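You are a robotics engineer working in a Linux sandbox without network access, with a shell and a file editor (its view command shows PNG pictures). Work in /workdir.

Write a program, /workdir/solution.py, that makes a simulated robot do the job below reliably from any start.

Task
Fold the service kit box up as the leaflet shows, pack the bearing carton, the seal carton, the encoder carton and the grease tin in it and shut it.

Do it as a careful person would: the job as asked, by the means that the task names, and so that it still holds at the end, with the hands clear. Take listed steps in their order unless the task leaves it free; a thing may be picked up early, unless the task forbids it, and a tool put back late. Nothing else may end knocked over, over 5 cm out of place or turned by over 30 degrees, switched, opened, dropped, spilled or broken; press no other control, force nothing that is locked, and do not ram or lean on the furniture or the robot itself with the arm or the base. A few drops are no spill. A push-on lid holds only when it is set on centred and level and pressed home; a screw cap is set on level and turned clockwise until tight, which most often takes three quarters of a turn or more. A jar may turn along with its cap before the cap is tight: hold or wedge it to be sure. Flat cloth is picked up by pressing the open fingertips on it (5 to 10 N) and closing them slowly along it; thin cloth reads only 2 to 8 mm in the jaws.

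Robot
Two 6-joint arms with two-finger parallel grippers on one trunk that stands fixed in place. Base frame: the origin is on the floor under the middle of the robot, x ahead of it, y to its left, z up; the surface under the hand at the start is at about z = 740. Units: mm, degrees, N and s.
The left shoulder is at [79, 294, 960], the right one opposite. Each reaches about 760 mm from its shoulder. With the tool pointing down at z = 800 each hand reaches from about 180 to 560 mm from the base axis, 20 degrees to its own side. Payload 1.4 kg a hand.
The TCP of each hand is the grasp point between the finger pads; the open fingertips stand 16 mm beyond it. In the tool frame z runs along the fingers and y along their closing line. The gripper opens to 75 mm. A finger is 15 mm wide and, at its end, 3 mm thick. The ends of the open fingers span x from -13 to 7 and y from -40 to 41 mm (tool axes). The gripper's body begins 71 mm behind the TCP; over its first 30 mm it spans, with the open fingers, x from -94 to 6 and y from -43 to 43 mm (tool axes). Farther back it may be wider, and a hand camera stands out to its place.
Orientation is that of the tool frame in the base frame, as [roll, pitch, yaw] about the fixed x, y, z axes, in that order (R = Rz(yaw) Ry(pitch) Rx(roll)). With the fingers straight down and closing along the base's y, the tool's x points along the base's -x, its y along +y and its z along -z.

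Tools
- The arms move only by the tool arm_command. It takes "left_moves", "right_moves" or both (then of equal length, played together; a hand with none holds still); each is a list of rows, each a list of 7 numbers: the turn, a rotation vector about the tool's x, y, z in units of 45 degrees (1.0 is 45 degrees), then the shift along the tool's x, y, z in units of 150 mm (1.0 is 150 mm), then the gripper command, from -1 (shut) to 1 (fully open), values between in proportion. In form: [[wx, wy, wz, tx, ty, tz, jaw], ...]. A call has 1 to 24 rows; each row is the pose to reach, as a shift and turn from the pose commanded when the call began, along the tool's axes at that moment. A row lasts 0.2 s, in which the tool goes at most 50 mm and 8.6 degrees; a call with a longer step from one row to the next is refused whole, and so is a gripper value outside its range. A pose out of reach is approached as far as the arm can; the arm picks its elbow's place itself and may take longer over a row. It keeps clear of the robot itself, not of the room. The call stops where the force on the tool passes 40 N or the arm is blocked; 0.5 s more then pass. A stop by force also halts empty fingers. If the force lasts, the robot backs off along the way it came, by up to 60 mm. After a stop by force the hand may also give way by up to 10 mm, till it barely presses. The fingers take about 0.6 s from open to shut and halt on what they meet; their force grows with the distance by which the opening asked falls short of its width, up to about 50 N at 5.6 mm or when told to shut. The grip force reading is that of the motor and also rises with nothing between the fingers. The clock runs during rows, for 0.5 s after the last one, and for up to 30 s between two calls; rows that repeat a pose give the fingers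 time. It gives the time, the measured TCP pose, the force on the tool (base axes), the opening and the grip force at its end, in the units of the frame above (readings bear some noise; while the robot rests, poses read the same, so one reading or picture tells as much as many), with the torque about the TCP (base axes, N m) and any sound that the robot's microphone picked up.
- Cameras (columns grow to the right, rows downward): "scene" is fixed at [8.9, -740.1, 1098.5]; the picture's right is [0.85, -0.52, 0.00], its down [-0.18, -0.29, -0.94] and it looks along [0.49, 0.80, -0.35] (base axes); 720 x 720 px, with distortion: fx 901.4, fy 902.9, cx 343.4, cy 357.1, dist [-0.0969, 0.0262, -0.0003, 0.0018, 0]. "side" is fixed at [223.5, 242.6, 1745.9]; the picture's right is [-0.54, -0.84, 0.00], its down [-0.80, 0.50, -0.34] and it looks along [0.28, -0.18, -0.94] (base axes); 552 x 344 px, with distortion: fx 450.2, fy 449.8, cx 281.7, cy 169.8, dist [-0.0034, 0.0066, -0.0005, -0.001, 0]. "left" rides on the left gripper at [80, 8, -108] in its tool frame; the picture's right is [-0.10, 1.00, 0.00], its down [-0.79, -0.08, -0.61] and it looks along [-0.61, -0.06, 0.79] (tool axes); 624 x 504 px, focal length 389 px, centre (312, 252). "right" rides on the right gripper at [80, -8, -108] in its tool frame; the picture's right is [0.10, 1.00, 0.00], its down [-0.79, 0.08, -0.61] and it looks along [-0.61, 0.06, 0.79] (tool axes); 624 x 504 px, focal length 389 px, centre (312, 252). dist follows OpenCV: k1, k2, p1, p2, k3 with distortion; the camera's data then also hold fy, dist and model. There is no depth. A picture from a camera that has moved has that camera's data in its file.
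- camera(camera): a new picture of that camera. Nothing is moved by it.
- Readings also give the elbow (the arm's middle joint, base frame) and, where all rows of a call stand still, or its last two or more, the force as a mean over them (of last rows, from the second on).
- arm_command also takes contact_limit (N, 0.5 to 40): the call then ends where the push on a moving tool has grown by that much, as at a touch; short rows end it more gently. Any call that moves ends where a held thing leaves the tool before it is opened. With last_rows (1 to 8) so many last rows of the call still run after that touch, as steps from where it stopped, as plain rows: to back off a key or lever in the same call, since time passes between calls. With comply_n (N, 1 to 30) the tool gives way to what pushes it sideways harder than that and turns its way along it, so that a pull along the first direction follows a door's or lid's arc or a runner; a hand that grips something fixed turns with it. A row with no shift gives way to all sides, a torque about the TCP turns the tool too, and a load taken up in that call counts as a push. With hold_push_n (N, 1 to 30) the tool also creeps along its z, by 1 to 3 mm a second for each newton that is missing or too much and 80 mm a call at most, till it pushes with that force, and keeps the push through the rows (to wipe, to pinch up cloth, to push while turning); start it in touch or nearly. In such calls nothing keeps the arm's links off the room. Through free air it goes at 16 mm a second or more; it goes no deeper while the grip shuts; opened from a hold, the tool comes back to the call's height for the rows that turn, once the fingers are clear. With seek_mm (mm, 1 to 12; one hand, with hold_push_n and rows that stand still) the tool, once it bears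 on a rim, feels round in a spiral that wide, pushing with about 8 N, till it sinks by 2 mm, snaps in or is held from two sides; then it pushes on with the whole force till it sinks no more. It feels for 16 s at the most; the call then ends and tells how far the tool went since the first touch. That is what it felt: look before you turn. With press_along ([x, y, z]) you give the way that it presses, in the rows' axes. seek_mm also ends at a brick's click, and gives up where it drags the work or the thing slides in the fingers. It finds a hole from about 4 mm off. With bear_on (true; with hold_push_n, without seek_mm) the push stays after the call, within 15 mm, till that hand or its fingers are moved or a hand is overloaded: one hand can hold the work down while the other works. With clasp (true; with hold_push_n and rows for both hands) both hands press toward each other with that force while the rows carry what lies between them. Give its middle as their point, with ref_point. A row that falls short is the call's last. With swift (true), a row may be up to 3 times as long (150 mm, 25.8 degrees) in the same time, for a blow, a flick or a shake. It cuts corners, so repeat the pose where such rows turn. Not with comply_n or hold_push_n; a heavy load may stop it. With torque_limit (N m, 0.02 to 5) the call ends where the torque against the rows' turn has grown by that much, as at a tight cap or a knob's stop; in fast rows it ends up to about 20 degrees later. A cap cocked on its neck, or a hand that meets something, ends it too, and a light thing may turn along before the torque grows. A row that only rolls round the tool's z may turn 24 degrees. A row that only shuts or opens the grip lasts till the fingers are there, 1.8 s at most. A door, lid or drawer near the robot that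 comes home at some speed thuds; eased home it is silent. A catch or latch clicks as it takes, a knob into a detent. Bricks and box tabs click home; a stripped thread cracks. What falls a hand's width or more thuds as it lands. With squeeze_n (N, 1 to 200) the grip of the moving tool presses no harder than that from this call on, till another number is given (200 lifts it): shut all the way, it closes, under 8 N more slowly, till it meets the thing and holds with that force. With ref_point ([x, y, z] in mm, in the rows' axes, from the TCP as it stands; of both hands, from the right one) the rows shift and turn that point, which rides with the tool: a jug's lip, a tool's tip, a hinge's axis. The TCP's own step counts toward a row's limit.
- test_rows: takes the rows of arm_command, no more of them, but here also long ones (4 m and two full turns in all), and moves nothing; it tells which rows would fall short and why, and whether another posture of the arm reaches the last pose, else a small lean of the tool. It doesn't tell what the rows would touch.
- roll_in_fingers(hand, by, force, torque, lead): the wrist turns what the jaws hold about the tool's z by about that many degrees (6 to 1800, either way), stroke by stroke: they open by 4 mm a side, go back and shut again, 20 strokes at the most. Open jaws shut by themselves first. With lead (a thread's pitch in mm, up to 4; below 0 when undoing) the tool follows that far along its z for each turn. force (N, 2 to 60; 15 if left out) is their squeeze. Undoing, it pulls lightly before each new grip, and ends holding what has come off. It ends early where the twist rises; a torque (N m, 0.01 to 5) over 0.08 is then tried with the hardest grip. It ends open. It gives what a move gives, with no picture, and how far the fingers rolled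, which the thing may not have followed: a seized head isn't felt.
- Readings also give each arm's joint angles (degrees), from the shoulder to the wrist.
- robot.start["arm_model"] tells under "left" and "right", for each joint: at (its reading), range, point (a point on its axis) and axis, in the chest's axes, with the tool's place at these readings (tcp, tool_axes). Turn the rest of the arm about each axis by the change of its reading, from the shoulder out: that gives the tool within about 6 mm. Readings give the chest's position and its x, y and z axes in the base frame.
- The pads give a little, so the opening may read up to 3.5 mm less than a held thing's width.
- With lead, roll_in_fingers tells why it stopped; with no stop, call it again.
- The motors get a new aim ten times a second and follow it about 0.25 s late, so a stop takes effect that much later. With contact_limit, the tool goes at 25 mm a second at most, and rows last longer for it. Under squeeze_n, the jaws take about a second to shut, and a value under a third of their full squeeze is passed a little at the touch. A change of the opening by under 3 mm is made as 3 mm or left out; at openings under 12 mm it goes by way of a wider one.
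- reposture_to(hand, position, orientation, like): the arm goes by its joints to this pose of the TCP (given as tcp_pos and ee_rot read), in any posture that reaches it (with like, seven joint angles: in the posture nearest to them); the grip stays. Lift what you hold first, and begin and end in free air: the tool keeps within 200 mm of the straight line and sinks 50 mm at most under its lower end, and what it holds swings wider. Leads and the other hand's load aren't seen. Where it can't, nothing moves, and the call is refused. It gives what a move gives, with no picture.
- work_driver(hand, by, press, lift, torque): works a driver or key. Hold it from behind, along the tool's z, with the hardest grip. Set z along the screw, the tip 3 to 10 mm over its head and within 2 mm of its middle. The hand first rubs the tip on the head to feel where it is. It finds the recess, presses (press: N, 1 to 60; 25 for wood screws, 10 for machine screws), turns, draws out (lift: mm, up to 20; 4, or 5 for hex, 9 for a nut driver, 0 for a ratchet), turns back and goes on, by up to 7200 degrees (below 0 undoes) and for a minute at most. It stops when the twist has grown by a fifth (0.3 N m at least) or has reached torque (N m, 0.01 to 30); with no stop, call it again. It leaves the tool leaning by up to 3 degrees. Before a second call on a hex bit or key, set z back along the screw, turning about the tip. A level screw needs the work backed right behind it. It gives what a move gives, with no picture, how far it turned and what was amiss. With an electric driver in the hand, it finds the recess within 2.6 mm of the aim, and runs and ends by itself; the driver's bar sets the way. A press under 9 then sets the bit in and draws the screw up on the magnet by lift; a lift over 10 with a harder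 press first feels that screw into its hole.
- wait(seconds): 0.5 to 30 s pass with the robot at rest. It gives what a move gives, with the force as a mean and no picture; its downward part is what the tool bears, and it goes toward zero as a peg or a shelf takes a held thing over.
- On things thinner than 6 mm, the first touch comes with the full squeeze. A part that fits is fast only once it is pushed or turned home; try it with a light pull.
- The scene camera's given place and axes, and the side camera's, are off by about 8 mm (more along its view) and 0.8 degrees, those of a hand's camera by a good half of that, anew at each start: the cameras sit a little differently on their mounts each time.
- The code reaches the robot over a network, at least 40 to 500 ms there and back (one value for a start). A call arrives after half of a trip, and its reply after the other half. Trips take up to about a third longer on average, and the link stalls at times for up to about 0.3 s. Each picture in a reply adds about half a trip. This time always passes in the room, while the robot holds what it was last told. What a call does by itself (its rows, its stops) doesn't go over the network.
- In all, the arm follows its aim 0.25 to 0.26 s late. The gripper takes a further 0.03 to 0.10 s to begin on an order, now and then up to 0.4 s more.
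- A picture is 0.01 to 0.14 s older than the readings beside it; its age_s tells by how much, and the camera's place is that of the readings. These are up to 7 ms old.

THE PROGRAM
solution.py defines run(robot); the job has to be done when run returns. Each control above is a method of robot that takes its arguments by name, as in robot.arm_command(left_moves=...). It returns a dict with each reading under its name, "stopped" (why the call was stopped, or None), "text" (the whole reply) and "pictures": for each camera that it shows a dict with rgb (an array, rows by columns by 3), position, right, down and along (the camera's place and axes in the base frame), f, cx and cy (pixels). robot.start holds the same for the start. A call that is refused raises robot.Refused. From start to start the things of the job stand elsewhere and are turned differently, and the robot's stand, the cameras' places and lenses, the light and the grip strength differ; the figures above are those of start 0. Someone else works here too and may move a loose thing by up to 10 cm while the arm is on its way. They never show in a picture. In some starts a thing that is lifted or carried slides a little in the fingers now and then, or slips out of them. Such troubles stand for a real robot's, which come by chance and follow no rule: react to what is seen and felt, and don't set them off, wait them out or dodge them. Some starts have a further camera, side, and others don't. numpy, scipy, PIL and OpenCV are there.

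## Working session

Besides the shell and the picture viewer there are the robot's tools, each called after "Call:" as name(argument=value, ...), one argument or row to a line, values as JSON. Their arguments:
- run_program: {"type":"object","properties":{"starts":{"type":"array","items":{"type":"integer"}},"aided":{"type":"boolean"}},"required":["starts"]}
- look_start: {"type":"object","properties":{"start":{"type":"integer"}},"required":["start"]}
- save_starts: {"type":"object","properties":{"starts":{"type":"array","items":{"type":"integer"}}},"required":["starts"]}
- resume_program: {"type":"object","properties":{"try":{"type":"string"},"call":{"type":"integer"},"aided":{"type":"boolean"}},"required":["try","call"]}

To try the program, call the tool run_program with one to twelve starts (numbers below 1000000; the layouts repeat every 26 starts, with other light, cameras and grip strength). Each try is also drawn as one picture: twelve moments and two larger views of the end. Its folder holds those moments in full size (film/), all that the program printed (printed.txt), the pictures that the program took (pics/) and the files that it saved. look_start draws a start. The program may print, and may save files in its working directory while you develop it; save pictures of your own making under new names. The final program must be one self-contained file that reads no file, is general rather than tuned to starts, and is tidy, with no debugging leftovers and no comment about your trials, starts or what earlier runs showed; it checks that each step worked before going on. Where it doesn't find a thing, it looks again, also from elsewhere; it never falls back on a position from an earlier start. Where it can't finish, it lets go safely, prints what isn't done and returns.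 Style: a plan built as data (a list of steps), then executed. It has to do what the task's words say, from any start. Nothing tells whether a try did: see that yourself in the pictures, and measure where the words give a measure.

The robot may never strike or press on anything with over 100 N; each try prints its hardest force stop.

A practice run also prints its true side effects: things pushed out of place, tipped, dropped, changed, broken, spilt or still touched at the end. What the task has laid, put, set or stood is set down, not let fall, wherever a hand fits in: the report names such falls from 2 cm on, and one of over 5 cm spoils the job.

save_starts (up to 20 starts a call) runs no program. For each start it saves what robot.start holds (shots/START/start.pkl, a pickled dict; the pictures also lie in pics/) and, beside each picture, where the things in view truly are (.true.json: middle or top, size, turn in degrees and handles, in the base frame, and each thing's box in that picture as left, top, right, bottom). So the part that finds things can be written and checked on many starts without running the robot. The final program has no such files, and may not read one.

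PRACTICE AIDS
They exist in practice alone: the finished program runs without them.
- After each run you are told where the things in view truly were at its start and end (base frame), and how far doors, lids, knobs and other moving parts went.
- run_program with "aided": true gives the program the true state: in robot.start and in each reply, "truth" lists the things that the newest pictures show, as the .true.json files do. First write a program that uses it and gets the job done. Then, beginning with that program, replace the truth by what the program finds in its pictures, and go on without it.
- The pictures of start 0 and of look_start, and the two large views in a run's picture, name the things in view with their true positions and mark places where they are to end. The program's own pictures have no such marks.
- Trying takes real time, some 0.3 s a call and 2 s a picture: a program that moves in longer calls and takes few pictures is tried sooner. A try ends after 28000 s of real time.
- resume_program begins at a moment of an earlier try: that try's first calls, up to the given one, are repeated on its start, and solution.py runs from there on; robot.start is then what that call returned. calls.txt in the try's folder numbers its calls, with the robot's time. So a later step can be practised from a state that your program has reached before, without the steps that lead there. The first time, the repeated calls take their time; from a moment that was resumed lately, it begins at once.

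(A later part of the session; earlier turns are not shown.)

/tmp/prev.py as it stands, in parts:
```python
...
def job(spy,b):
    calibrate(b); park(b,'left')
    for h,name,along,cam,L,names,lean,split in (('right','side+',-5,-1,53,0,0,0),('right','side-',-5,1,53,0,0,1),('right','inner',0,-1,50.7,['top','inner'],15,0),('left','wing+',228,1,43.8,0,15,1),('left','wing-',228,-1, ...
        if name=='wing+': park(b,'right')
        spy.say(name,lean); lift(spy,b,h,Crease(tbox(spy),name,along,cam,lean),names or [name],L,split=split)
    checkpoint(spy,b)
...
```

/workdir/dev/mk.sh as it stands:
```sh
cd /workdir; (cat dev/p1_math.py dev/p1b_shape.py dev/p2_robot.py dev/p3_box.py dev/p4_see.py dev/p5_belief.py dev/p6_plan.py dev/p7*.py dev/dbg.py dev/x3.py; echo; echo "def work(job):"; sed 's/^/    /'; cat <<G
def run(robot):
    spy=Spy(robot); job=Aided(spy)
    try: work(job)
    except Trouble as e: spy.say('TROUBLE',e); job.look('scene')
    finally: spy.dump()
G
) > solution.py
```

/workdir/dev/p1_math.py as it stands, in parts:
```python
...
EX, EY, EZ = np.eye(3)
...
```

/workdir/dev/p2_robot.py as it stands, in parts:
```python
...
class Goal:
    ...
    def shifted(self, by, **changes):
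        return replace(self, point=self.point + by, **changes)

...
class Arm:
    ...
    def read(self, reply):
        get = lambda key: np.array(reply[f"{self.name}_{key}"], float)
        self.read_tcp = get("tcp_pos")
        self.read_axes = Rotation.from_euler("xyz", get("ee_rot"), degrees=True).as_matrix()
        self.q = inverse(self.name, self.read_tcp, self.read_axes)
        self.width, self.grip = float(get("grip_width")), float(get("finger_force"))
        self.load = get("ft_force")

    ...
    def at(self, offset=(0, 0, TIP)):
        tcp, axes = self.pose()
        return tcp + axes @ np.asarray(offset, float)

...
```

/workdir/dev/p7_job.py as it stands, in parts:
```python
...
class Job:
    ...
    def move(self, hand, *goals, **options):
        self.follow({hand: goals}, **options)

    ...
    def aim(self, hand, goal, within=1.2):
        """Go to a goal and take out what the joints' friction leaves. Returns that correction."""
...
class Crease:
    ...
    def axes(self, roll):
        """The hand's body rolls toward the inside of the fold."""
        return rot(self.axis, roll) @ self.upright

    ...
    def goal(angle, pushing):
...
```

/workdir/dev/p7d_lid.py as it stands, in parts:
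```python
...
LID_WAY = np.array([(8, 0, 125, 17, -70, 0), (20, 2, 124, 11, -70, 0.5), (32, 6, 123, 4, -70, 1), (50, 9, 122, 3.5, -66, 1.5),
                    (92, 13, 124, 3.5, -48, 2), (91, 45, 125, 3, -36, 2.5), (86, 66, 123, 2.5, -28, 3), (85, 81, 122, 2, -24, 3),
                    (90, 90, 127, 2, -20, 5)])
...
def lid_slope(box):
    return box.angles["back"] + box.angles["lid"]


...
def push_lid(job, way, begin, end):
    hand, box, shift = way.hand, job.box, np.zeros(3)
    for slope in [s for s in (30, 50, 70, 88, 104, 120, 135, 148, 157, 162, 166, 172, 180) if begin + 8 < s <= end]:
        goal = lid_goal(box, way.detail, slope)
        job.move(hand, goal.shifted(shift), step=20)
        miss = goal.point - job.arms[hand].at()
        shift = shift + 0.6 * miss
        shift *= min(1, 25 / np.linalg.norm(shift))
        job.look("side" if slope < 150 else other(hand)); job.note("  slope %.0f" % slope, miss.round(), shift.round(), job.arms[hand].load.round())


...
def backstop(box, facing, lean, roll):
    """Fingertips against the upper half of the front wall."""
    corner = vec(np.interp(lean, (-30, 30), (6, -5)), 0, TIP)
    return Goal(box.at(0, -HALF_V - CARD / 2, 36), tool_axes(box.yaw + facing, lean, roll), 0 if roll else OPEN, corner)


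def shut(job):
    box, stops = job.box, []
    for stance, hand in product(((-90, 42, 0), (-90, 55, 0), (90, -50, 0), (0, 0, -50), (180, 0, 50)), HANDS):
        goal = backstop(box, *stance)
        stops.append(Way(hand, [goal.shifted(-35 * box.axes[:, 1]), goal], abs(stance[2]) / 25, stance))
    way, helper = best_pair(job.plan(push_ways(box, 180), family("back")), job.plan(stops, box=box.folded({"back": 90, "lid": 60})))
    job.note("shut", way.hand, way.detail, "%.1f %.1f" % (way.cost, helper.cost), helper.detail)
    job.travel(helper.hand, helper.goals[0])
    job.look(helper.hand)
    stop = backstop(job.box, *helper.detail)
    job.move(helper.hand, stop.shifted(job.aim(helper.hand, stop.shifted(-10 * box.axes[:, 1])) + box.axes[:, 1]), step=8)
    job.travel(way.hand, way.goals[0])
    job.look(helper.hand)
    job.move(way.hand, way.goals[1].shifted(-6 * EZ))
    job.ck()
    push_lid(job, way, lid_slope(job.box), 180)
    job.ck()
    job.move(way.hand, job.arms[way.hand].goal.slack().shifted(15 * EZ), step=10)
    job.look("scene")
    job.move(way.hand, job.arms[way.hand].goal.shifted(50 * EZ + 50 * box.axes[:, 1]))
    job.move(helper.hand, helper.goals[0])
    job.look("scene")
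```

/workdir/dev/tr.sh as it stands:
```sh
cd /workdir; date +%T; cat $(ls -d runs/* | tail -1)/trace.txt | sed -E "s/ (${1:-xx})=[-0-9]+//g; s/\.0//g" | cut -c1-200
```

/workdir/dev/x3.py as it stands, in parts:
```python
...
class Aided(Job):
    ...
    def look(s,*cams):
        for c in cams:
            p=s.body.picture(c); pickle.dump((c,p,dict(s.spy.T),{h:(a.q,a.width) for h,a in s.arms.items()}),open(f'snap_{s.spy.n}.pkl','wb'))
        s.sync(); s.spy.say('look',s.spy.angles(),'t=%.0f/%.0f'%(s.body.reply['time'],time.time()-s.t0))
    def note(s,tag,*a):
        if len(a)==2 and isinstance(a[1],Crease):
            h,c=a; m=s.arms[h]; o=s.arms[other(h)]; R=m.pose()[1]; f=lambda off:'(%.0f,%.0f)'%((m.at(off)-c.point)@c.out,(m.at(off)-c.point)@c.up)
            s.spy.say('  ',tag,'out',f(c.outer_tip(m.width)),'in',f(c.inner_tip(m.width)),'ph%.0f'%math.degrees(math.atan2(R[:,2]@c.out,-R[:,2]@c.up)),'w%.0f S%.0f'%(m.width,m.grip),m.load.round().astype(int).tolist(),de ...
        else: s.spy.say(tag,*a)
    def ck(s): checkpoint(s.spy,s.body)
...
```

View /workdir/tmp/s.png

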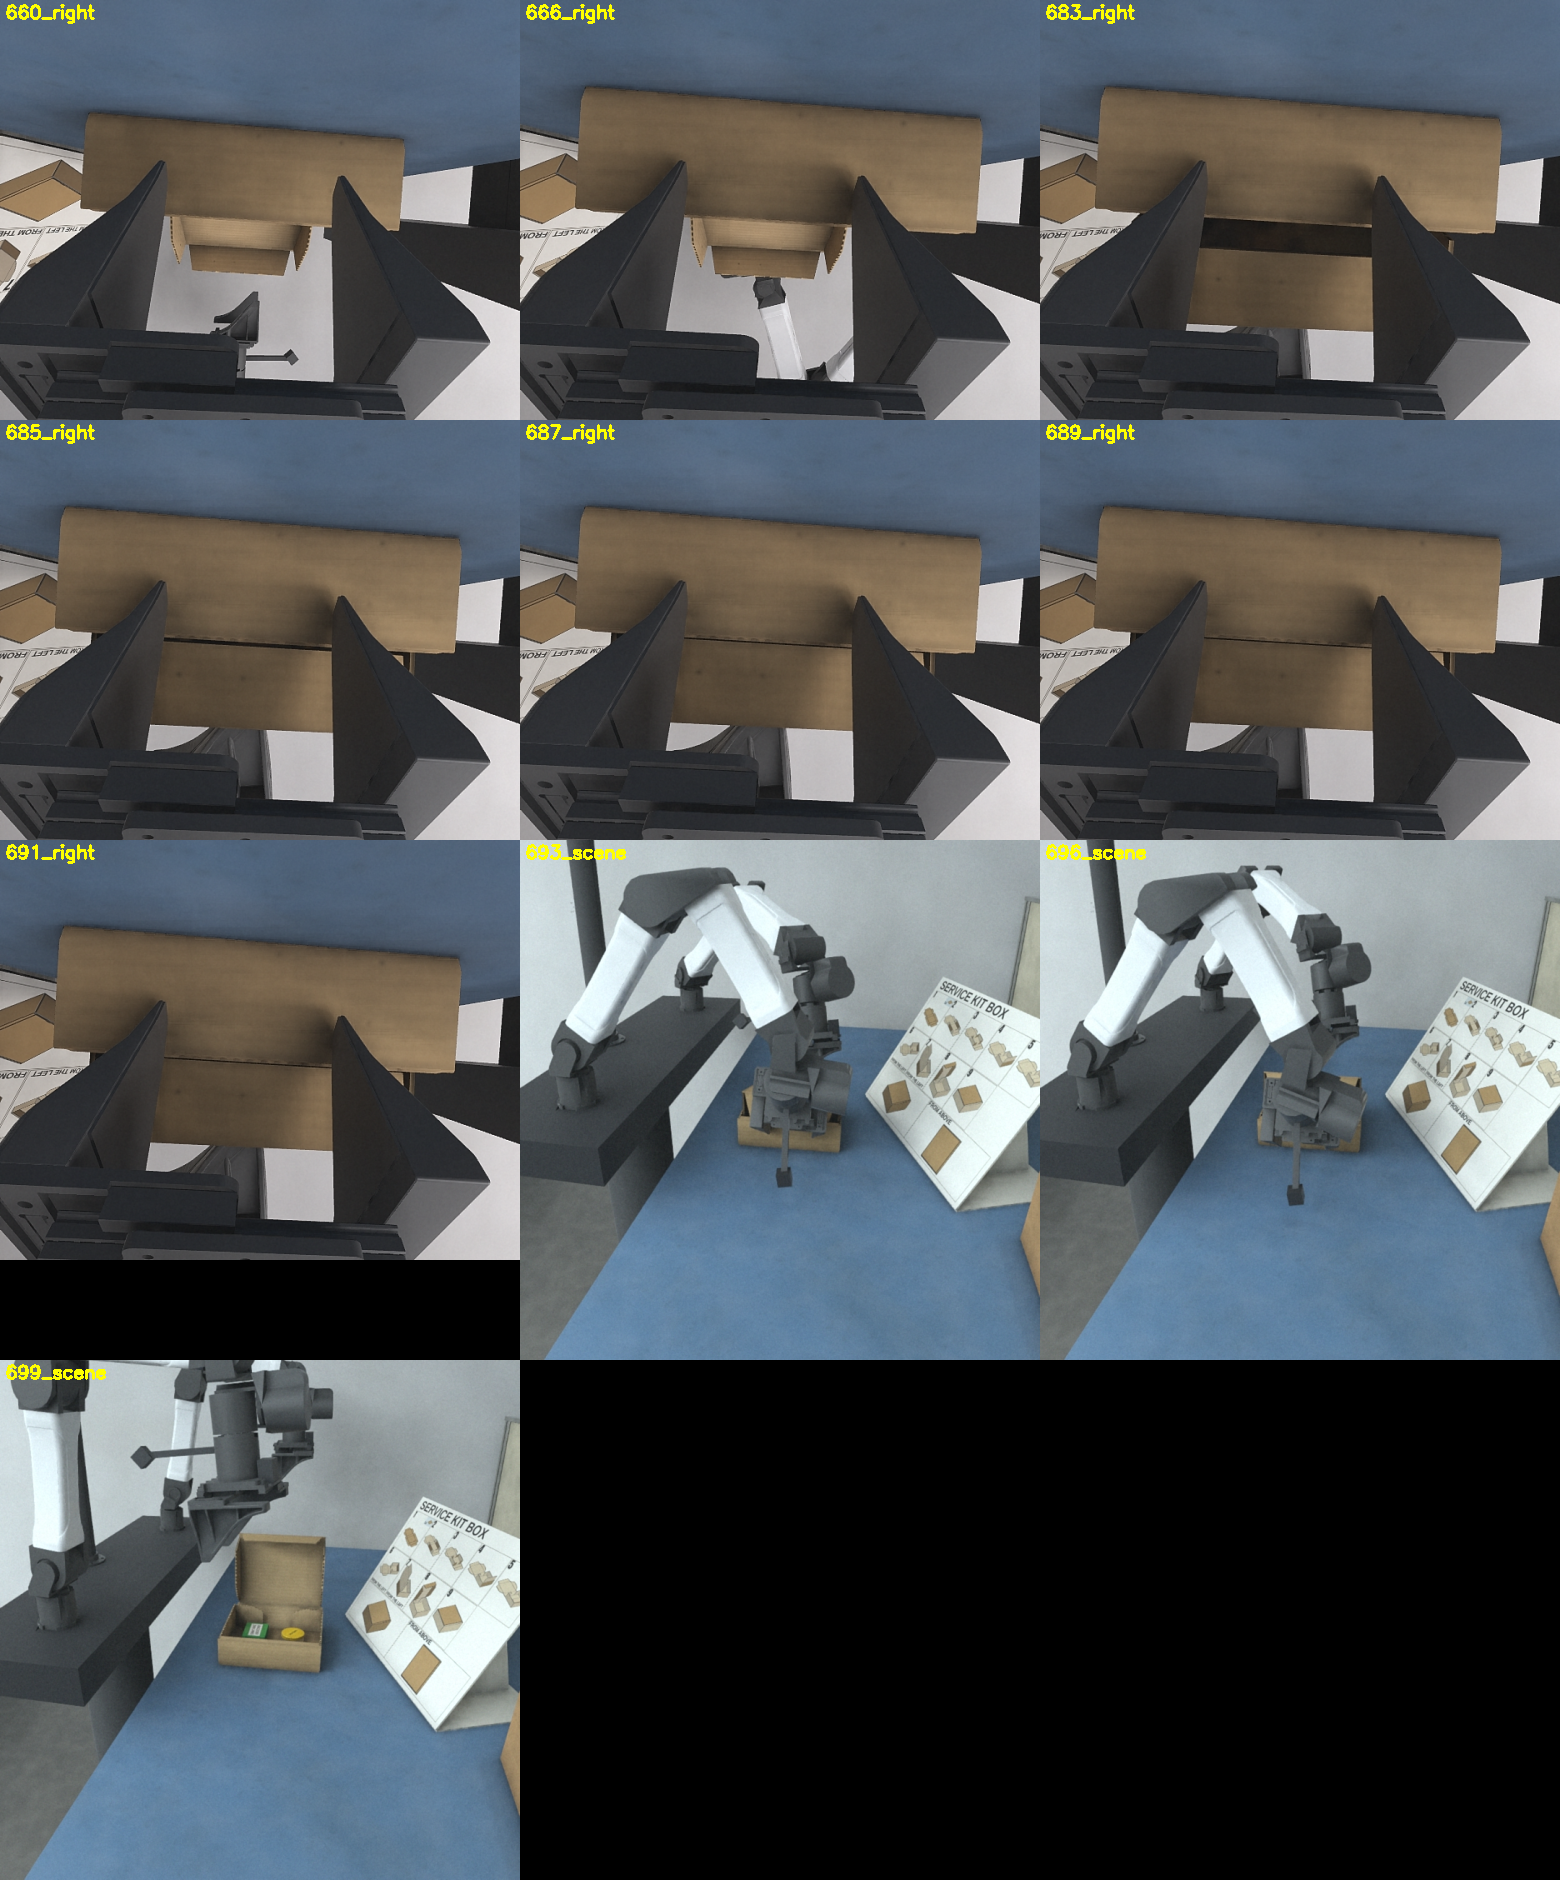

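```bash
cd /workdir; python3 - <<'E'
p='dev/p7d_lid.py'; s=open(p).read()
s=s.replace('''    job.ck()
    push_lid(job, way, lid_slope(job.box), 180)
    job.ck()
''','''    push_lid(job, way, lid_slope(job.box), 159)
    job.ck()
    tuck(job, way, helper)


def tuck(job, way, helper):
    box = job.box
    stop = backstop(box, *helper.detail)
    over = stop.shifted(31 * EZ - 4 * box.axes[:, 1])
    job.move(helper.hand, job.arms[helper.hand].goal.shifted(-5 * box.axes[:, 1]))
    over = over.shifted(job.aim(helper.hand, over))
    job.move(helper.hand, over.shifted(21 * box.axes[:, 1], force=2 * box.axes[:, 1]), step=8)
    job.look(helper.hand); job.note((job.arms[helper.hand].at(stop.offset) - box.at(0, 0)) @ box.axes)
    push_lid(job, way, 155, 167)
    job.move(helper.hand, over.shifted(-25 * box.axes[:, 1]))
    job.look(helper.hand)
    push_lid(job, way, 160, 180)
    job.ck()
''')
s=s.replace("(30, 50, 70, 88, 104, 120, 135, 148, 157, 162, 166, 172, 180)","(30, 50, 70, 88, 104, 120, 135, 148, 159, 167, 173, 180)")
s=s.replace("(86, 66, 123, 2.5, -28, 3), (85, 81, 122, 2, -24, 3)","(89, 70, 124, 2.5, -28, 2.5), (88, 79, 124, 2, -24, 4)")
s=s.replace("    job.move(helper.hand, helper.goals[0])\n","")
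s=s.replace("hand, box, shift = way.hand, job.box, np.zeros(3)","hand, box, shift = way.hand, job.box, getattr(job, 'shift', np.zeros(3))").replace("        shift *= min(1, 25 / np.linalg.norm(shift))\n","        job.shift = shift = shift * min(1, 25 / np.linalg.norm(shift))\n")
open(p,'w').write(s)
E
bash dev/mk.sh < tmp/body.txt; OMP_NUM_THREADS=1 python3 dev/fake.py 17 059 584
```

```text
584 shut left (0, -1, 10) 0.3 0.8 (-90, 55, 0)
607 CHECKPOINT 607
611 [ -0.9900036  -59.44481051  70.35004463]
619 CHECKPOINT 619
627 CHECKPOINT 627
 1 s
```

Call:
resume_program(
  try="059_start17",
  call=584,
  aided=true,
)

```text
start 17: the program ran to its end; ended at 1003 s after 47 calls; force stops 0; side effects: none; picture: runs/062_start17/film.png
truly, at the start (base frame, mm): service kit box middle [391.0, -77.0, 741.0], turned 0.0 degrees; bearing carton middle [302.0, -438.0, 748.0], turned 109.0 degrees; service kit box inside top [391.0, -75.0, 743.0], turned 0.0 degrees; seal carton middle [438.0, -441.0, 748.0], turned -105.0 degrees; encoder carton middle [551.0, 367.0, 749.0], turned 67.0 degrees; grease tin middle [265.0, 311.0, 749.0], turned 45.0 degrees; service kit box left back ear middle [273.0, 31.0, 741.0], turned to 0.0 degrees (shut 90.0, open 0.0); service kit box left lid wing middle [284.0, 138.0, 741.0], turned to 0.0 degrees (shut 90.0, open 0.0); service kit box back wall middle [391.0, 31.0, 741.0], turned to -0.0 degrees (shut 90.0, open 0.0); service kit box left side middle [272.0, -76.0, 741.0], turned to 0.0 degrees (shut 90.0, open 0.0); service kit box lid middle [391.0, 134.0, 741.0], turned to 0.0 degrees (shut 90.0, open 0.0); service kit box left front ear middle [272.0, -184.0, 741.0], turned to -0.0 degrees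 (shut 90.0, open 0.0); service kit box front wall middle [390.0, -185.0, 741.0], turned to -0.0 degrees (shut 90.0, open 0.0); service kit box wall top middle [390.0, -215.0, 741.0], turned to -0.0 degrees (shut 90.0, open 0.0); service kit box inner wall middle [390.0, -244.0, 741.0], turned to -0.0 degrees (shut 90.0, open 0.0); service kit box lid flap middle [391.0, 233.0, 741.0], turned to 0.0 degrees (shut 90.0, open 0.0)
truly, at the end (base frame, mm): service kit box middle [394.0, -103.0, 741.0], turned 1.0 degrees; bearing carton middle [435.0, -132.0, 751.0], turned -90.0 degrees; service kit box inside top [394.0, -102.0, 743.0], turned 1.0 degrees; seal carton middle [358.0, -131.0, 751.0], turned 91.0 degrees; encoder carton middle [353.0, -74.0, 752.0], turned -89.0 degrees; grease tin middle [429.0, -73.0, 752.0], turned -119.0 degrees; service kit box wall top middle [395.0, -182.0, 795.0], turned to 78.8 degrees (shut 90.0, open 0.0); service kit box front wall middle [395.0, -185.0, 768.0], turned to 89.6 degrees (shut 90.0, open 0.0); service kit box inner wall middle [394.0, -178.0, 770.0], turned to 100.2 degrees (shut 90.0, open 0.0); service kit box lid flap middle [393.0, -46.0, 924.0], turned to 97.3 degrees (shut 90.0, open 0.0); service kit box left side middle [303.0, -104.0, 768.0], turned to 90.9 degrees (shut 90.0, open 0.0); service kit box left lid wing middle [305.0, -29.0, 856.0], turned to 89.4 degrees (shut 90.0, open 0.0); service kit box lid middle [392.0, -7.0, 857.0], turned to 52.2 degrees (shut 90.0, open 0.0); service kit box right side middle [485.0, -102.0, 768.0], turned to 90.4 degrees (shut 90.0, open 0.0); service kit box right lid wing middle [480.0, -27.0, 856.0], turned to 88.7 degrees (shut 90.0, open 0.0); service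 kit box left back ear middle [331.0, -26.0, 768.0], turned to 89.2 degrees (shut 90.0, open 0.0)
truly, parts that move: service kit box left back ear turns from 90 (shut) to 0 (open) degrees: 0 at the start, 0 to 90 on the way, 89.2 at the end; service kit box left lid wing turns from 90 (shut) to 0 (open) degrees: 0 at the start, 0 to 89.6 on the way, 89.4 at the end; service kit box back wall turns from 90 (shut) to 0 (open) degrees: -0 at the start, -0 to 90.5 on the way, 51.5 at the end; service kit box left side turns from 90 (shut) to 0 (open) degrees: 0 at the start, 0 to 91 on the way, 90.9 at the end; service kit box lid turns from 90 (shut) to 0 (open) degrees: 0 at the start, -0.2 to 92.2 on the way, 52.2 at the end; service kit box left front ear turns from 90 (shut) to 0 (open) degrees: -0 at the start, -0 to -0 on the way, -0 at the end; service kit box front wall turns from 90 (shut) to 0 (open) degrees: -0 at the start, -0 to 89.6 on the way, 89.6 at the end; service kit box wall top turns from 90 (shut) to 0 (open) degrees: -0 at the start, -0 to 78.9 on the way, 78.8 at the end
```

```bash
cd /workdir; bash dev/tr.sh 'lfe|rfe|fw|wt|iw|lbe|rbe|ls|rs|llw|rlw' | tail -22
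```

```text
603   slope 120 [-0.  0. -0.] [ 2.  1. -3.] [-3.  4. -0.]
605 look bw=90 l=45 lf=92 box [394, -108, 741] 1 0 t=979/13
605   slope 135 [0. 1. 1.] [ 3.  1. -2.] [-2.  4. -0.]
607 look bw=90 l=56 lf=92 box [394, -108, 741] 1 0 t=981/14
607   slope 148 [ 0.  0. -2.] [ 3.  1. -3.] [-5.  5.  0.]
609 look bw=90 l=69 lf=92 box [394, -108, 741] 1 0 t=982/16
609   slope 159 [-0.  3.  0.] [ 3.  3. -3.] [ 4. -4.  1.]
609 CHECKPOINT 609
615 look bw=90 l=69 lf=115 box [394, -108, 741] 1 0 t=987/19
615 [ -1.36373136 -59.80025857  70.24847444]
617 look bw=87 l=83 lf=110 box [394, -104, 741] 1 0 t=988/20
617   slope 167 [ 1. -3.  6.] [3. 1. 1.] [-6.  4.  3.]
619 look bw=87 l=83 lf=98 box [394, -104, 741] 1 0 t=990/21
621 look bw=88 l=90 lf=97 box [393, -103, 741] 1 0 t=991/22
621   slope 173 [ 3. -3. 10.] [ 5. -1.  7.] [-4.  4.  2.]
623 look bw=90 l=92 lf=98 box [393, -103, 741] 1 0 t=992/23
623   slope 180 [ 2. -5.  6.] [ 6. -4. 10.] [-4.  5.  0.]
623 CHECKPOINT 623
625 look bw=89 l=82 lf=97 box [393, -103, 741] 1 0 t=994/24
627 look bw=82 l=60 lf=97 box [393, -103, 741] 1 0 t=995/26
631 look bw=52 l=52 lf=97 box [394, -103, 741] 1 0 t=1002/29
631 CHECKPOINT 631
```

```bash
cd /workdir; ls dev tmp | head -100; wc -l dev/*.py; cat dev/mk.sh
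```

```text
dev:
cal1.py
cal2.py
cal3.py
coll.py
core0.py
dbg.py
exp0.py
fake.py
kin0.py
lg.py
mk.sh
mk0.sh
old_shape.py
p1_math.py
p1b_shape.py
p2_robot.py
p3_box.py
p4_see.py
p5_belief.py
p6_plan.py
p7_job.py
p7b_twist.py
p7c_hem.py
p7d_lid.py
p7e_pack.py
sheet.py
tr.sh
util.py
vis.py
x1.py
x2.py
x3.py

tmp:
022_start17.pkl
022_start43.pkl
a.png
all0.png
all1.png
belief_17.pkl
belief_43.pkl
body.txt
c2.py
c3.py
c4.py
ck_102.pkl
ck_116.pkl
ck_118.pkl
ck_152.pkl
ck_159.pkl
ck_166.pkl
ck_174.pkl
ck_194.pkl
ck_206.pkl
ck_233.pkl
ck_242.pkl
ck_25.pkl
ck_259.pkl
ck_334.pkl
ck_358.pkl
ck_365.pkl
ck_366.pkl
ck_368.pkl
ck_372.pkl
ck_379.pkl
ck_38.pkl
ck_382.pkl
ck_385.pkl
ck_406.pkl
ck_421.pkl
ck_425.pkl
ck_435.pkl
ck_442.pkl
ck_486.pkl
ck_487.pkl
ck_591.pkl
ck_601.pkl
ck_607.pkl
ck_615.pkl
ck_619.pkl
ck_62.pkl
ck_624.pkl
ck_627.pkl
ck_75.pkl
ck_76.pkl
ck_77.pkl
ck_89.pkl
d.py
e.py
lay.png
lay.py
leaf19.png
leaf21.png
log.pkl
rect.png
s.png
snap_1.pkl
snap_10.pkl
snap_101.pkl
    15 dev/cal1.py
    38 dev/cal2.py
    11 dev/cal3.py
    20 dev/coll.py
    66 dev/core0.py
    39 dev/dbg.py
    55 dev/exp0.py
    25 dev/fake.py
    21 dev/kin0.py
     6 dev/lg.py
    36 dev/old_shape.py
   127 dev/p1_math.py
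    43 dev/p1b_shape.py
   180 dev/p2_robot.py
    87 dev/p3_box.py
   153 dev/p4_see.py
   136 dev/p5_belief.py
   125 dev/p6_plan.py
   346 dev/p7_job.py
    55 dev/p7b_twist.py
   115 dev/p7c_hem.py
   162 dev/p7d_lid.py
    49 dev/p7e_pack.py
    16 dev/sheet.py
    26 dev/util.py
    20 dev/vis.py
    46 dev/x1.py
   124 dev/x2.py
    30 dev/x3.py
  2172 total
cd /workdir; (cat dev/p1_math.py dev/p1b_shape.py dev/p2_robot.py dev/p3_box.py dev/p4_see.py dev/p5_belief.py dev/p6_plan.py dev/p7*.py dev/dbg.py dev/x3.py; echo; echo "def work(job):"; sed 's/^/    /'; cat <<G
def run(robot):
    spy=Spy(robot); job=Aided(spy)
    try: work(job)
    except Trouble as e: spy.say('TROUBLE',e); job.look('scene')
    finally: spy.dump()
G
) > solution.py
```

```bash
cd /workdir/dev; cat p1_math.py p1b_shape.py p2_robot.py
```

```text
import math
import re
from dataclasses import dataclass, field, fields, replace
from itertools import product

import cv2
import numpy as np
from scipy.spatial.transform import Rotation

EX, EY, EZ = np.eye(3)
HANDS = ("left", "right")


# ---------------------------------------------------------------- geometry

def vec(*values):
    return np.array(values, float)


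def unit(v):
    return np.asarray(v, float) / np.linalg.norm(v)


def sind(a):
    return np.sin(np.radians(a))


def cosd(a):
    return np.cos(np.radians(a))


def rot(axis, degrees):
    """Rotation matrix about a unit axis; an array of angles gives a stack."""
    x, y, z = axis
    k = np.array([[0, -z, y], [z, 0, -x], [-y, x, 0.0]])
    a = np.radians(degrees)[..., None, None]
    return np.eye(3) + np.sin(a) * k + (1 - np.cos(a)) * (k @ k)


def turn_of(matrix):
    return np.degrees(Rotation.from_matrix(matrix).as_rotvec())


def turned_by(turn):
    return Rotation.from_rotvec(np.radians(turn)).as_matrix()


def wrap(degrees):
    return (degrees + 180.0) % 360.0 - 180.0


def heading(v):
    return math.degrees(math.atan2(v[1], v[0]))


def apply(matrices, vectors):
    return np.einsum("...ij,...j->...i", matrices, vectors)


def tool_axes(facing, lean=0.0, roll=0.0):
    """Fingers down with the camera side toward the heading `facing`. The hand's body
    then leans toward the camera side by `lean`, and to the left of it by `roll`."""
    return rot(EZ, facing) @ rot(EX, -roll) @ rot(EY, lean) @ np.diag([1.0, -1.0, -1.0])


# -------------------------------------------------------------- kinematics

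ARM_BASE = {"left": vec(60, 300, 960), "right": vec(60, -300, 960)}
SHOULDER_OFFSET, UPPER_ARM, WRIST_LINK = 20.0, 264.0, 74.0
FOREARM = vec(245, 0, 60)
WRIST_IN_TOOL = vec(-44, 0, -166.3)
TOOL_AT_REST = np.diag([-1.0, 1.0, -1.0])
JOINT_LOW = vec(-145, -88, 24, -88, -88, -118)
JOINT_HIGH = vec(145, 118, 175, 88, 88, 118)
JOINT_STIFFNESS = vec(80, 80, 80, 20, 10, 10)  # N m / rad


def chain(hand, q):
    """Places and axes of the six joints, and the pose of the TCP."""
    q = np.asarray(q, float)
    r1 = rot(EZ, q[..., 0])
    r2 = r1 @ rot(EY, q[..., 1])
    r3 = r2 @ rot(EY, q[..., 2] - 90)
    r4 = r3 @ rot(EY, q[..., 3] - 90)
    r5 = r4 @ rot(EX, -q[..., 4])
    axes = r5 @ rot(EZ, -q[..., 5]) @ TOOL_AT_REST
    shoulder = ARM_BASE[hand] + SHOULDER_OFFSET * r1[..., 0]
    elbow = shoulder + UPPER_ARM * r2[..., 2]
    knuckle = elbow + r3 @ FOREARM
    wrist = knuckle - WRIST_LINK * r4[..., 2]
    places = np.stack([ARM_BASE[hand] + 0 * wrist, shoulder, elbow, knuckle, wrist, wrist], -2)
    pitch = r1[..., 1]
    spins = np.stack([r1[..., 2], pitch, pitch, pitch, -r4[..., 0], -r5[..., 2]], -2)
    return places, spins, wrist - axes @ WRIST_IN_TOOL, axes


def forward(hand, q):
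    return chain(hand, q)[2:]


def inverse(hand, tcp, axes):
    """Joint angles for a pose. Beyond reach the elbow angle runs on below its range."""
    w = tcp + axes @ WRIST_IN_TOOL - ARM_BASE[hand]
    q1 = np.degrees(np.arctan2(w[..., 1], w[..., 0]))
    m = rot(EZ, -q1) @ axes @ TOOL_AT_REST
    q5 = np.degrees(np.arcsin(np.clip(m[..., 1, 2], -1, 1)))
    pitch = np.degrees(np.arctan2(m[..., 0, 2], m[..., 2, 2]))
    q6 = np.degrees(np.arctan2(-m[..., 1, 0], m[..., 1, 1]))
    out = np.hypot(w[..., 0], w[..., 1]) - SHOULDER_OFFSET + WRIST_LINK * sind(pitch)
    up = w[..., 2] + WRIST_LINK * cosd(pitch)
    fore, span = np.linalg.norm(FOREARM), np.hypot(out, up)
    cos_bend = (span ** 2 - UPPER_ARM ** 2 - fore ** 2) / (2 * UPPER_ARM * fore)
    bend = np.degrees(np.arccos(np.clip(cos_bend, -1, 1)))
    q2 = np.degrees(np.arctan2(out, up) - np.arctan2(fore * sind(bend), UPPER_ARM + fore * cosd(bend)))
    q3 = bend + heading(FOREARM[::2])
    q4 = wrap(pitch + 180 - q2 - q3)
    return np.stack([q1, q2, q3 - np.maximum(span - UPPER_ARM - fore, 0) / 3, q4, q5, q6], -1)


def joint_room(q):
    """Degrees left to the nearest end of a joint's range."""
    return np.minimum(q - JOINT_LOW, JOINT_HIGH - q).min(-1)


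def joint_torques(hand, q, point, force, moment):
    places, spins = chain(hand, q)[:2]
    return apply(np.cross(spins, point[..., None, :] - places), force) / 1000 + apply(spins, moment)


# ------------------------------------------------------ the robot's shape
# The arm is a string of balls. Finger and hand balls are given as x, (y,) z, radius in the tool frame.

TIP_BALLS = np.array([(1, 13, 2), (3, 3, 3), (-12, 4, 3), (2, -8, 4), (-22, -6, 4)], float)
FINGER_BALLS = np.array([(1, -19, 5), (-1, -31, 7), (-4, -46, 10), (-36, -18, 5), (-52, -30, 6),
                         (-70, -42, 7), (-87, -48, 8), (-22, -30, 7), (-30, -46, 10), (-55, -48, 9)], float)
HAND_BALLS = np.array([(x, y, -78, 14) for x in (-80, -56, -32, -8) for y in (-30, 0, 30)]
                      + [(-44, 0, z, 32) for z in (-112, -140, -168)]
                      + [(15, 0, -128, 10), (48, 0, -128, 10), (84, 0, -124, 22)], float)
JAW_BALLS = np.array([(x, s, z, r) for group in (TIP_BALLS, FINGER_BALLS) for x, z, r in group for s in (-1, 1)])
RADII = np.r_[JAW_BALLS[:, 3], HAND_BALLS[:, 3], [36] * 3, [30] * 2, [38], [31] * 6, [40] * 2, [35] * 6]
TIPS, FINGERS, HAND, UPPER = np.s_[:10], np.s_[10:30], np.s_[:51], np.s_[-8:]
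BEYOND_TIPS, BEYOND_FINGERS, BELOW_ELBOW = np.s_[10:], np.s_[30:], np.s_[:54]
OUTERMOST = np.r_[2, 3, 14, 15, 22, 23, 30, 32, 33, 35, 36, 38, 39, 41:59]


def balls(hand, q, jaw):
    places, spins, tcp, axes = chain(hand, q)
    shoulder, elbow, knuckle, wrist = (places[..., k, :] for k in (1, 2, 3, 4))
    out = -spins[..., 4, :]
    crank = elbow + rot(EZ, q[..., 0]) @ rot(EY, q[..., 1] + q[..., 2] - 90) @ vec(60, 0, 60)
    tool = np.broadcast_to(np.vstack([JAW_BALLS, HAND_BALLS])[:, :3], q.shape[:-1] + (48, 3)).copy()
    tool[..., :30, 1] *= np.asarray(jaw)[..., None] / 2 + JAW_BALLS[:, 3]
    arm = [wrist + d * out for d in (10, 42, 72)] + [wrist + 60 * out + s * (knuckle - wrist - 60 * out) for s in (0.35, 0.7)]
    arm += [knuckle + s * (crank - knuckle) for s in np.arange(7) / 7] + [crank]
    arm += [elbow + s * (shoulder - elbow) for s in np.arange(7) / 6]
    return np.concatenate([tool @ np.swapaxes(axes, -1, -2) + tcp[..., None, :], np.stack(arm, -2)], -2)


def ball_gaps(a, b, part_a=np.s_[:], part_b=np.s_[:]):
    """The narrowest gap between two strings of balls."""
    a, b = a[..., part_a, :].astype(np.float32), b[..., part_b, :].astype(np.float32)
    squares = (a * a).sum(-1)[..., None] + (b * b).sum(-1)[..., None, :] - 2 * a @ np.swapaxes(b, -1, -2)
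    return (np.sqrt(np.maximum(squares, 0)) - (RADII[part_a, None] + RADII[part_b]).astype(np.float32)).min((-1, -2))


def trunk_gap(points):
    """The gap to the space that the robot keeps free round its stand."""
    front = np.where(np.arange(len(RADII)) < len(JAW_BALLS), 176, 160)[BELOW_ELBOW]
    ahead, above = points[..., BELOW_ELBOW, 0] - front, points[..., BELOW_ELBOW, 2] - 920
    return (np.hypot(np.maximum(ahead, 0), np.maximum(above, 0)) - RADII[BELOW_ELBOW]).min(-1)


# ------------------------------------------------------------------ motion

OPEN, TIP = 75.0, 16.0
WORK_MIDDLE = vec(400, 0, 750)


def true_pose(hand, q, error):
    """The TCP's pose, given the errors of the six readings and of the arm's mount."""
    tcp, axes = forward(hand, q + error[:6])
    tilt = turned_by(error[9:12])
    return (tcp - WORK_MIDDLE) @ tilt.T + WORK_MIDDLE + error[6:9], tilt @ axes


class Trouble(Exception):
    """A step did not go as planned."""


@dataclass
class Goal:
    """A point of the tool, where it is to be, and the force it is to exert there."""
    point: np.ndarray
    axes: np.ndarray
    jaw: float
    offset: np.ndarray = field(default_factory=lambda: vec(0, 0, TIP))
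    force: np.ndarray = field(default_factory=lambda: np.zeros(3))
    moment: np.ndarray = field(default_factory=lambda: np.zeros(3))

    @property
    def tcp(self):
        return self.point - apply(self.axes, self.offset)

    @classmethod
    def stack(cls, goals):
        return cls(*(np.array([getattr(g, f.name) for g in goals], float) for f in fields(cls)))

    def slack(self, **changes):
        return replace(self, force=0 * self.force, moment=0 * self.moment, **changes)

    def shifted(self, by, **changes):
        return replace(self, point=self.point + by, **changes)

    def toward(self, other, share):
        mix = lambda a, b: a + (b - a) * share
        offset = mix(self.offset, other.offset)
        axes = self.axes @ turned_by(turn_of(self.axes.T @ other.axes) * share)
        return Goal(mix(self.point, other.point), axes, mix(self.jaw, other.jaw), offset,
                    mix(self.force, other.force), mix(self.moment, other.moment))


class Arm:
    """One arm: what it was last told, what it reads, and how far the readings are off."""

    def __init__(self, name, reply):
        self.name = name
        self.error = np.zeros(12)
        self.read(reply)
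        self.commanded = (self.read_tcp, self.read_axes)
        self.jaw = min(self.width, OPEN)
        self.settle()

    def read(self, reply):
        get = lambda key: np.array(reply[f"{self.name}_{key}"], float)
        self.read_tcp = get("tcp_pos")
        self.read_axes = Rotation.from_euler("xyz", get("ee_rot"), degrees=True).as_matrix()
        self.q = inverse(self.name, self.read_tcp, self.read_axes)
        self.width, self.grip = float(get("grip_width")), float(get("finger_force"))
        self.load = get("ft_force")

    def pose(self):
        return true_pose(self.name, self.q, self.error)

    def at(self, offset=(0, 0, TIP)):
        tcp, axes = self.pose()
        return tcp + axes @ np.asarray(offset, float)

    def settle(self):
        """Take the commanded pose as the start of the next path."""
        tcp, axes = true_pose(self.name, inverse(self.name, *self.commanded), self.error)
        self.goal = Goal(tcp + TIP * axes[:, 2], axes, self.jaw)

    def joints_for(self, goal):
        back = turned_by(-self.error[9:])
        tcp, point = ((p - WORK_MIDDLE - self.error[6:9]) @ back.T + WORK_MIDDLE for p in (goal.tcp, goal.point))
        q = inverse(self.name, tcp, back @ goal.axes)
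        torques = joint_torques(self.name, q, point, goal.force, goal.moment)
        return q - self.error[:6] + np.degrees(torques / JOINT_STIFFNESS)

    def exerted(self, offset=(0, 0, TIP)):
        """Force at a point of the tool that best explains how the arm trails its command."""
        torques = np.radians(inverse(self.name, *self.commanded) - self.q) * JOINT_STIFFNESS
        places, spins, tcp, axes = chain(self.name, self.q)
        levers = np.cross(spins, tcp + axes @ np.asarray(offset, float) - places) / 1000
        trust = vec(1, 1, 1, 4, 4, 4)
        return np.linalg.lstsq(levers * trust[:, None], torques * trust, rcond=None)[0]


class Body:
    """Both arms and the cameras."""

    def __init__(self, robot):
        self.robot = robot
        self.reply = robot.start
        self.arms = {h: Arm(h, robot.start) for h in HANDS}
        self.sounds = []

    def picture(self, camera):
        return self.robot.camera(camera=camera)["pictures"][camera]

    def paced(self, stops, step, turn):
        """Rows through the stops, given as (joint angles, jaw) per hand, none of them too long."""
        rows = {h: [(inverse(h, *self.arms[h].commanded), self.arms[h].jaw)] for h in stops}
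        for k in range(max(map(len, stops.values()))):
            legs = {h: (rows[h][-1], s[min(k, len(s) - 1)]) for h, s in stops.items()}
            count = 1
            for h, ((a, _), (b, _)) in legs.items():
                tcp, axes = forward(h, np.clip(np.linspace(a, b, 21), JOINT_LOW, JOINT_HIGH))
                turns = turn_of(axes[:-1].transpose(0, 2, 1) @ axes[1:])
                count = max(count, math.ceil(20 * np.linalg.norm(np.diff(tcp, axis=0), axis=1).max() / step),
                            math.ceil(20 * np.linalg.norm(turns, axis=1).max() / turn))
            for h, ((a, jaw_a), (b, jaw_b)) in legs.items():
                rows[h] += zip(np.linspace(a, b, count + 1)[1:], np.linspace(jaw_a, jaw_b, count + 1)[1:])
        return {h: r[1:] for h, r in rows.items()}

    def play(self, stops, step=45.0, turn=8.0, carrying=False, **options):
        """Run the hands through their stops together. True if they got to the end."""
        while all(stops.values()):
            rows, moves, last = self.paced(stops, step, turn), {}, {}
            for h, r in rows.items():
                tcp0, axes0 = self.arms[h].commanded
                moves[f"{h}_moves"] = []
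                for q, jaw in r[:24]:
                    tcp, axes = forward(h, np.clip(q, JOINT_LOW, JOINT_HIGH))
                    row = [*turn_of(axes0.T @ axes) / 45, *axes0.T @ (tcp - tcp0) / 150,
                           np.clip(2 * jaw / OPEN - 1, -1, 1)]
                    moves[f"{h}_moves"].append([float(x) for x in row])
                    last[h] = (tcp, axes), jaw
            self.reply = reply = self.robot.arm_command(**moves, **options)
            self.sounds += re.findall(r"click|thud|crack", "".join(re.findall(r"heard:.*", reply["text"])))
            short = [h for h in rows if f"{h} hand out of reach" in reply["text"]]
            for h, arm in self.arms.items():
                arm.read(reply)
                if h in rows:
                    arm.commanded, arm.jaw = last[h]
                    if reply["stopped"] or h in short:
                        arm.commanded = (arm.read_tcp, arm.read_axes)
            slipped = re.search(r"row (\d+).*held thing left", reply["stopped"] or "")
            if short or reply["stopped"] and (carrying or not slipped):
                for h in rows:
                    self.arms[h].settle()
                return False
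            done = min(int(slipped[1]), len(r) - 1) if slipped else 24
            stops = {h: r[done:] for h, r in rows.items()}
        return True

    def follow(self, paths, step=30.0, turn=6.0, hold=0, **options):
        """Move the hands through their goals together, on straight lines."""
        stops = {h: [] for h in paths}
        for k in range(max(map(len, paths.values()))):
            legs = {h: (self.arms[h].goal, p[min(k, len(p) - 1)]) for h, p in paths.items()}
            count = 1
            for h, (a, b) in legs.items():
                (p0, r0), (p1, r1) = (forward(h, self.arms[h].joints_for(g)) for g in (a, b))
                count = max(count, math.ceil(np.linalg.norm(p1 - p0) / step),
                            math.ceil(np.linalg.norm(turn_of(r0.T @ r1)) / turn))
            for h, (a, b) in legs.items():
                goals = [a.toward(b, (i + 1) / count) for i in range(count)]
                stops[h] += [(self.arms[h].joints_for(g), g.jaw) for g in goals]
                self.arms[h].goal = b
        return self.play({h: s + s[-1:] * hold for h, s in stops.items()}, 48.0, 8.4, **options)

    def move(self, hand, *goals, **options):
        return self.follow({hand: goals}, **options)

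    def swing(self, targets):
        """Move the hands to goals through free air, joint by joint."""
        for h, goal in targets.items():
            self.arms[h].goal = goal
        return self.play({h: [(self.arms[h].joints_for(g), g.jaw)] for h, g in targets.items()})
```

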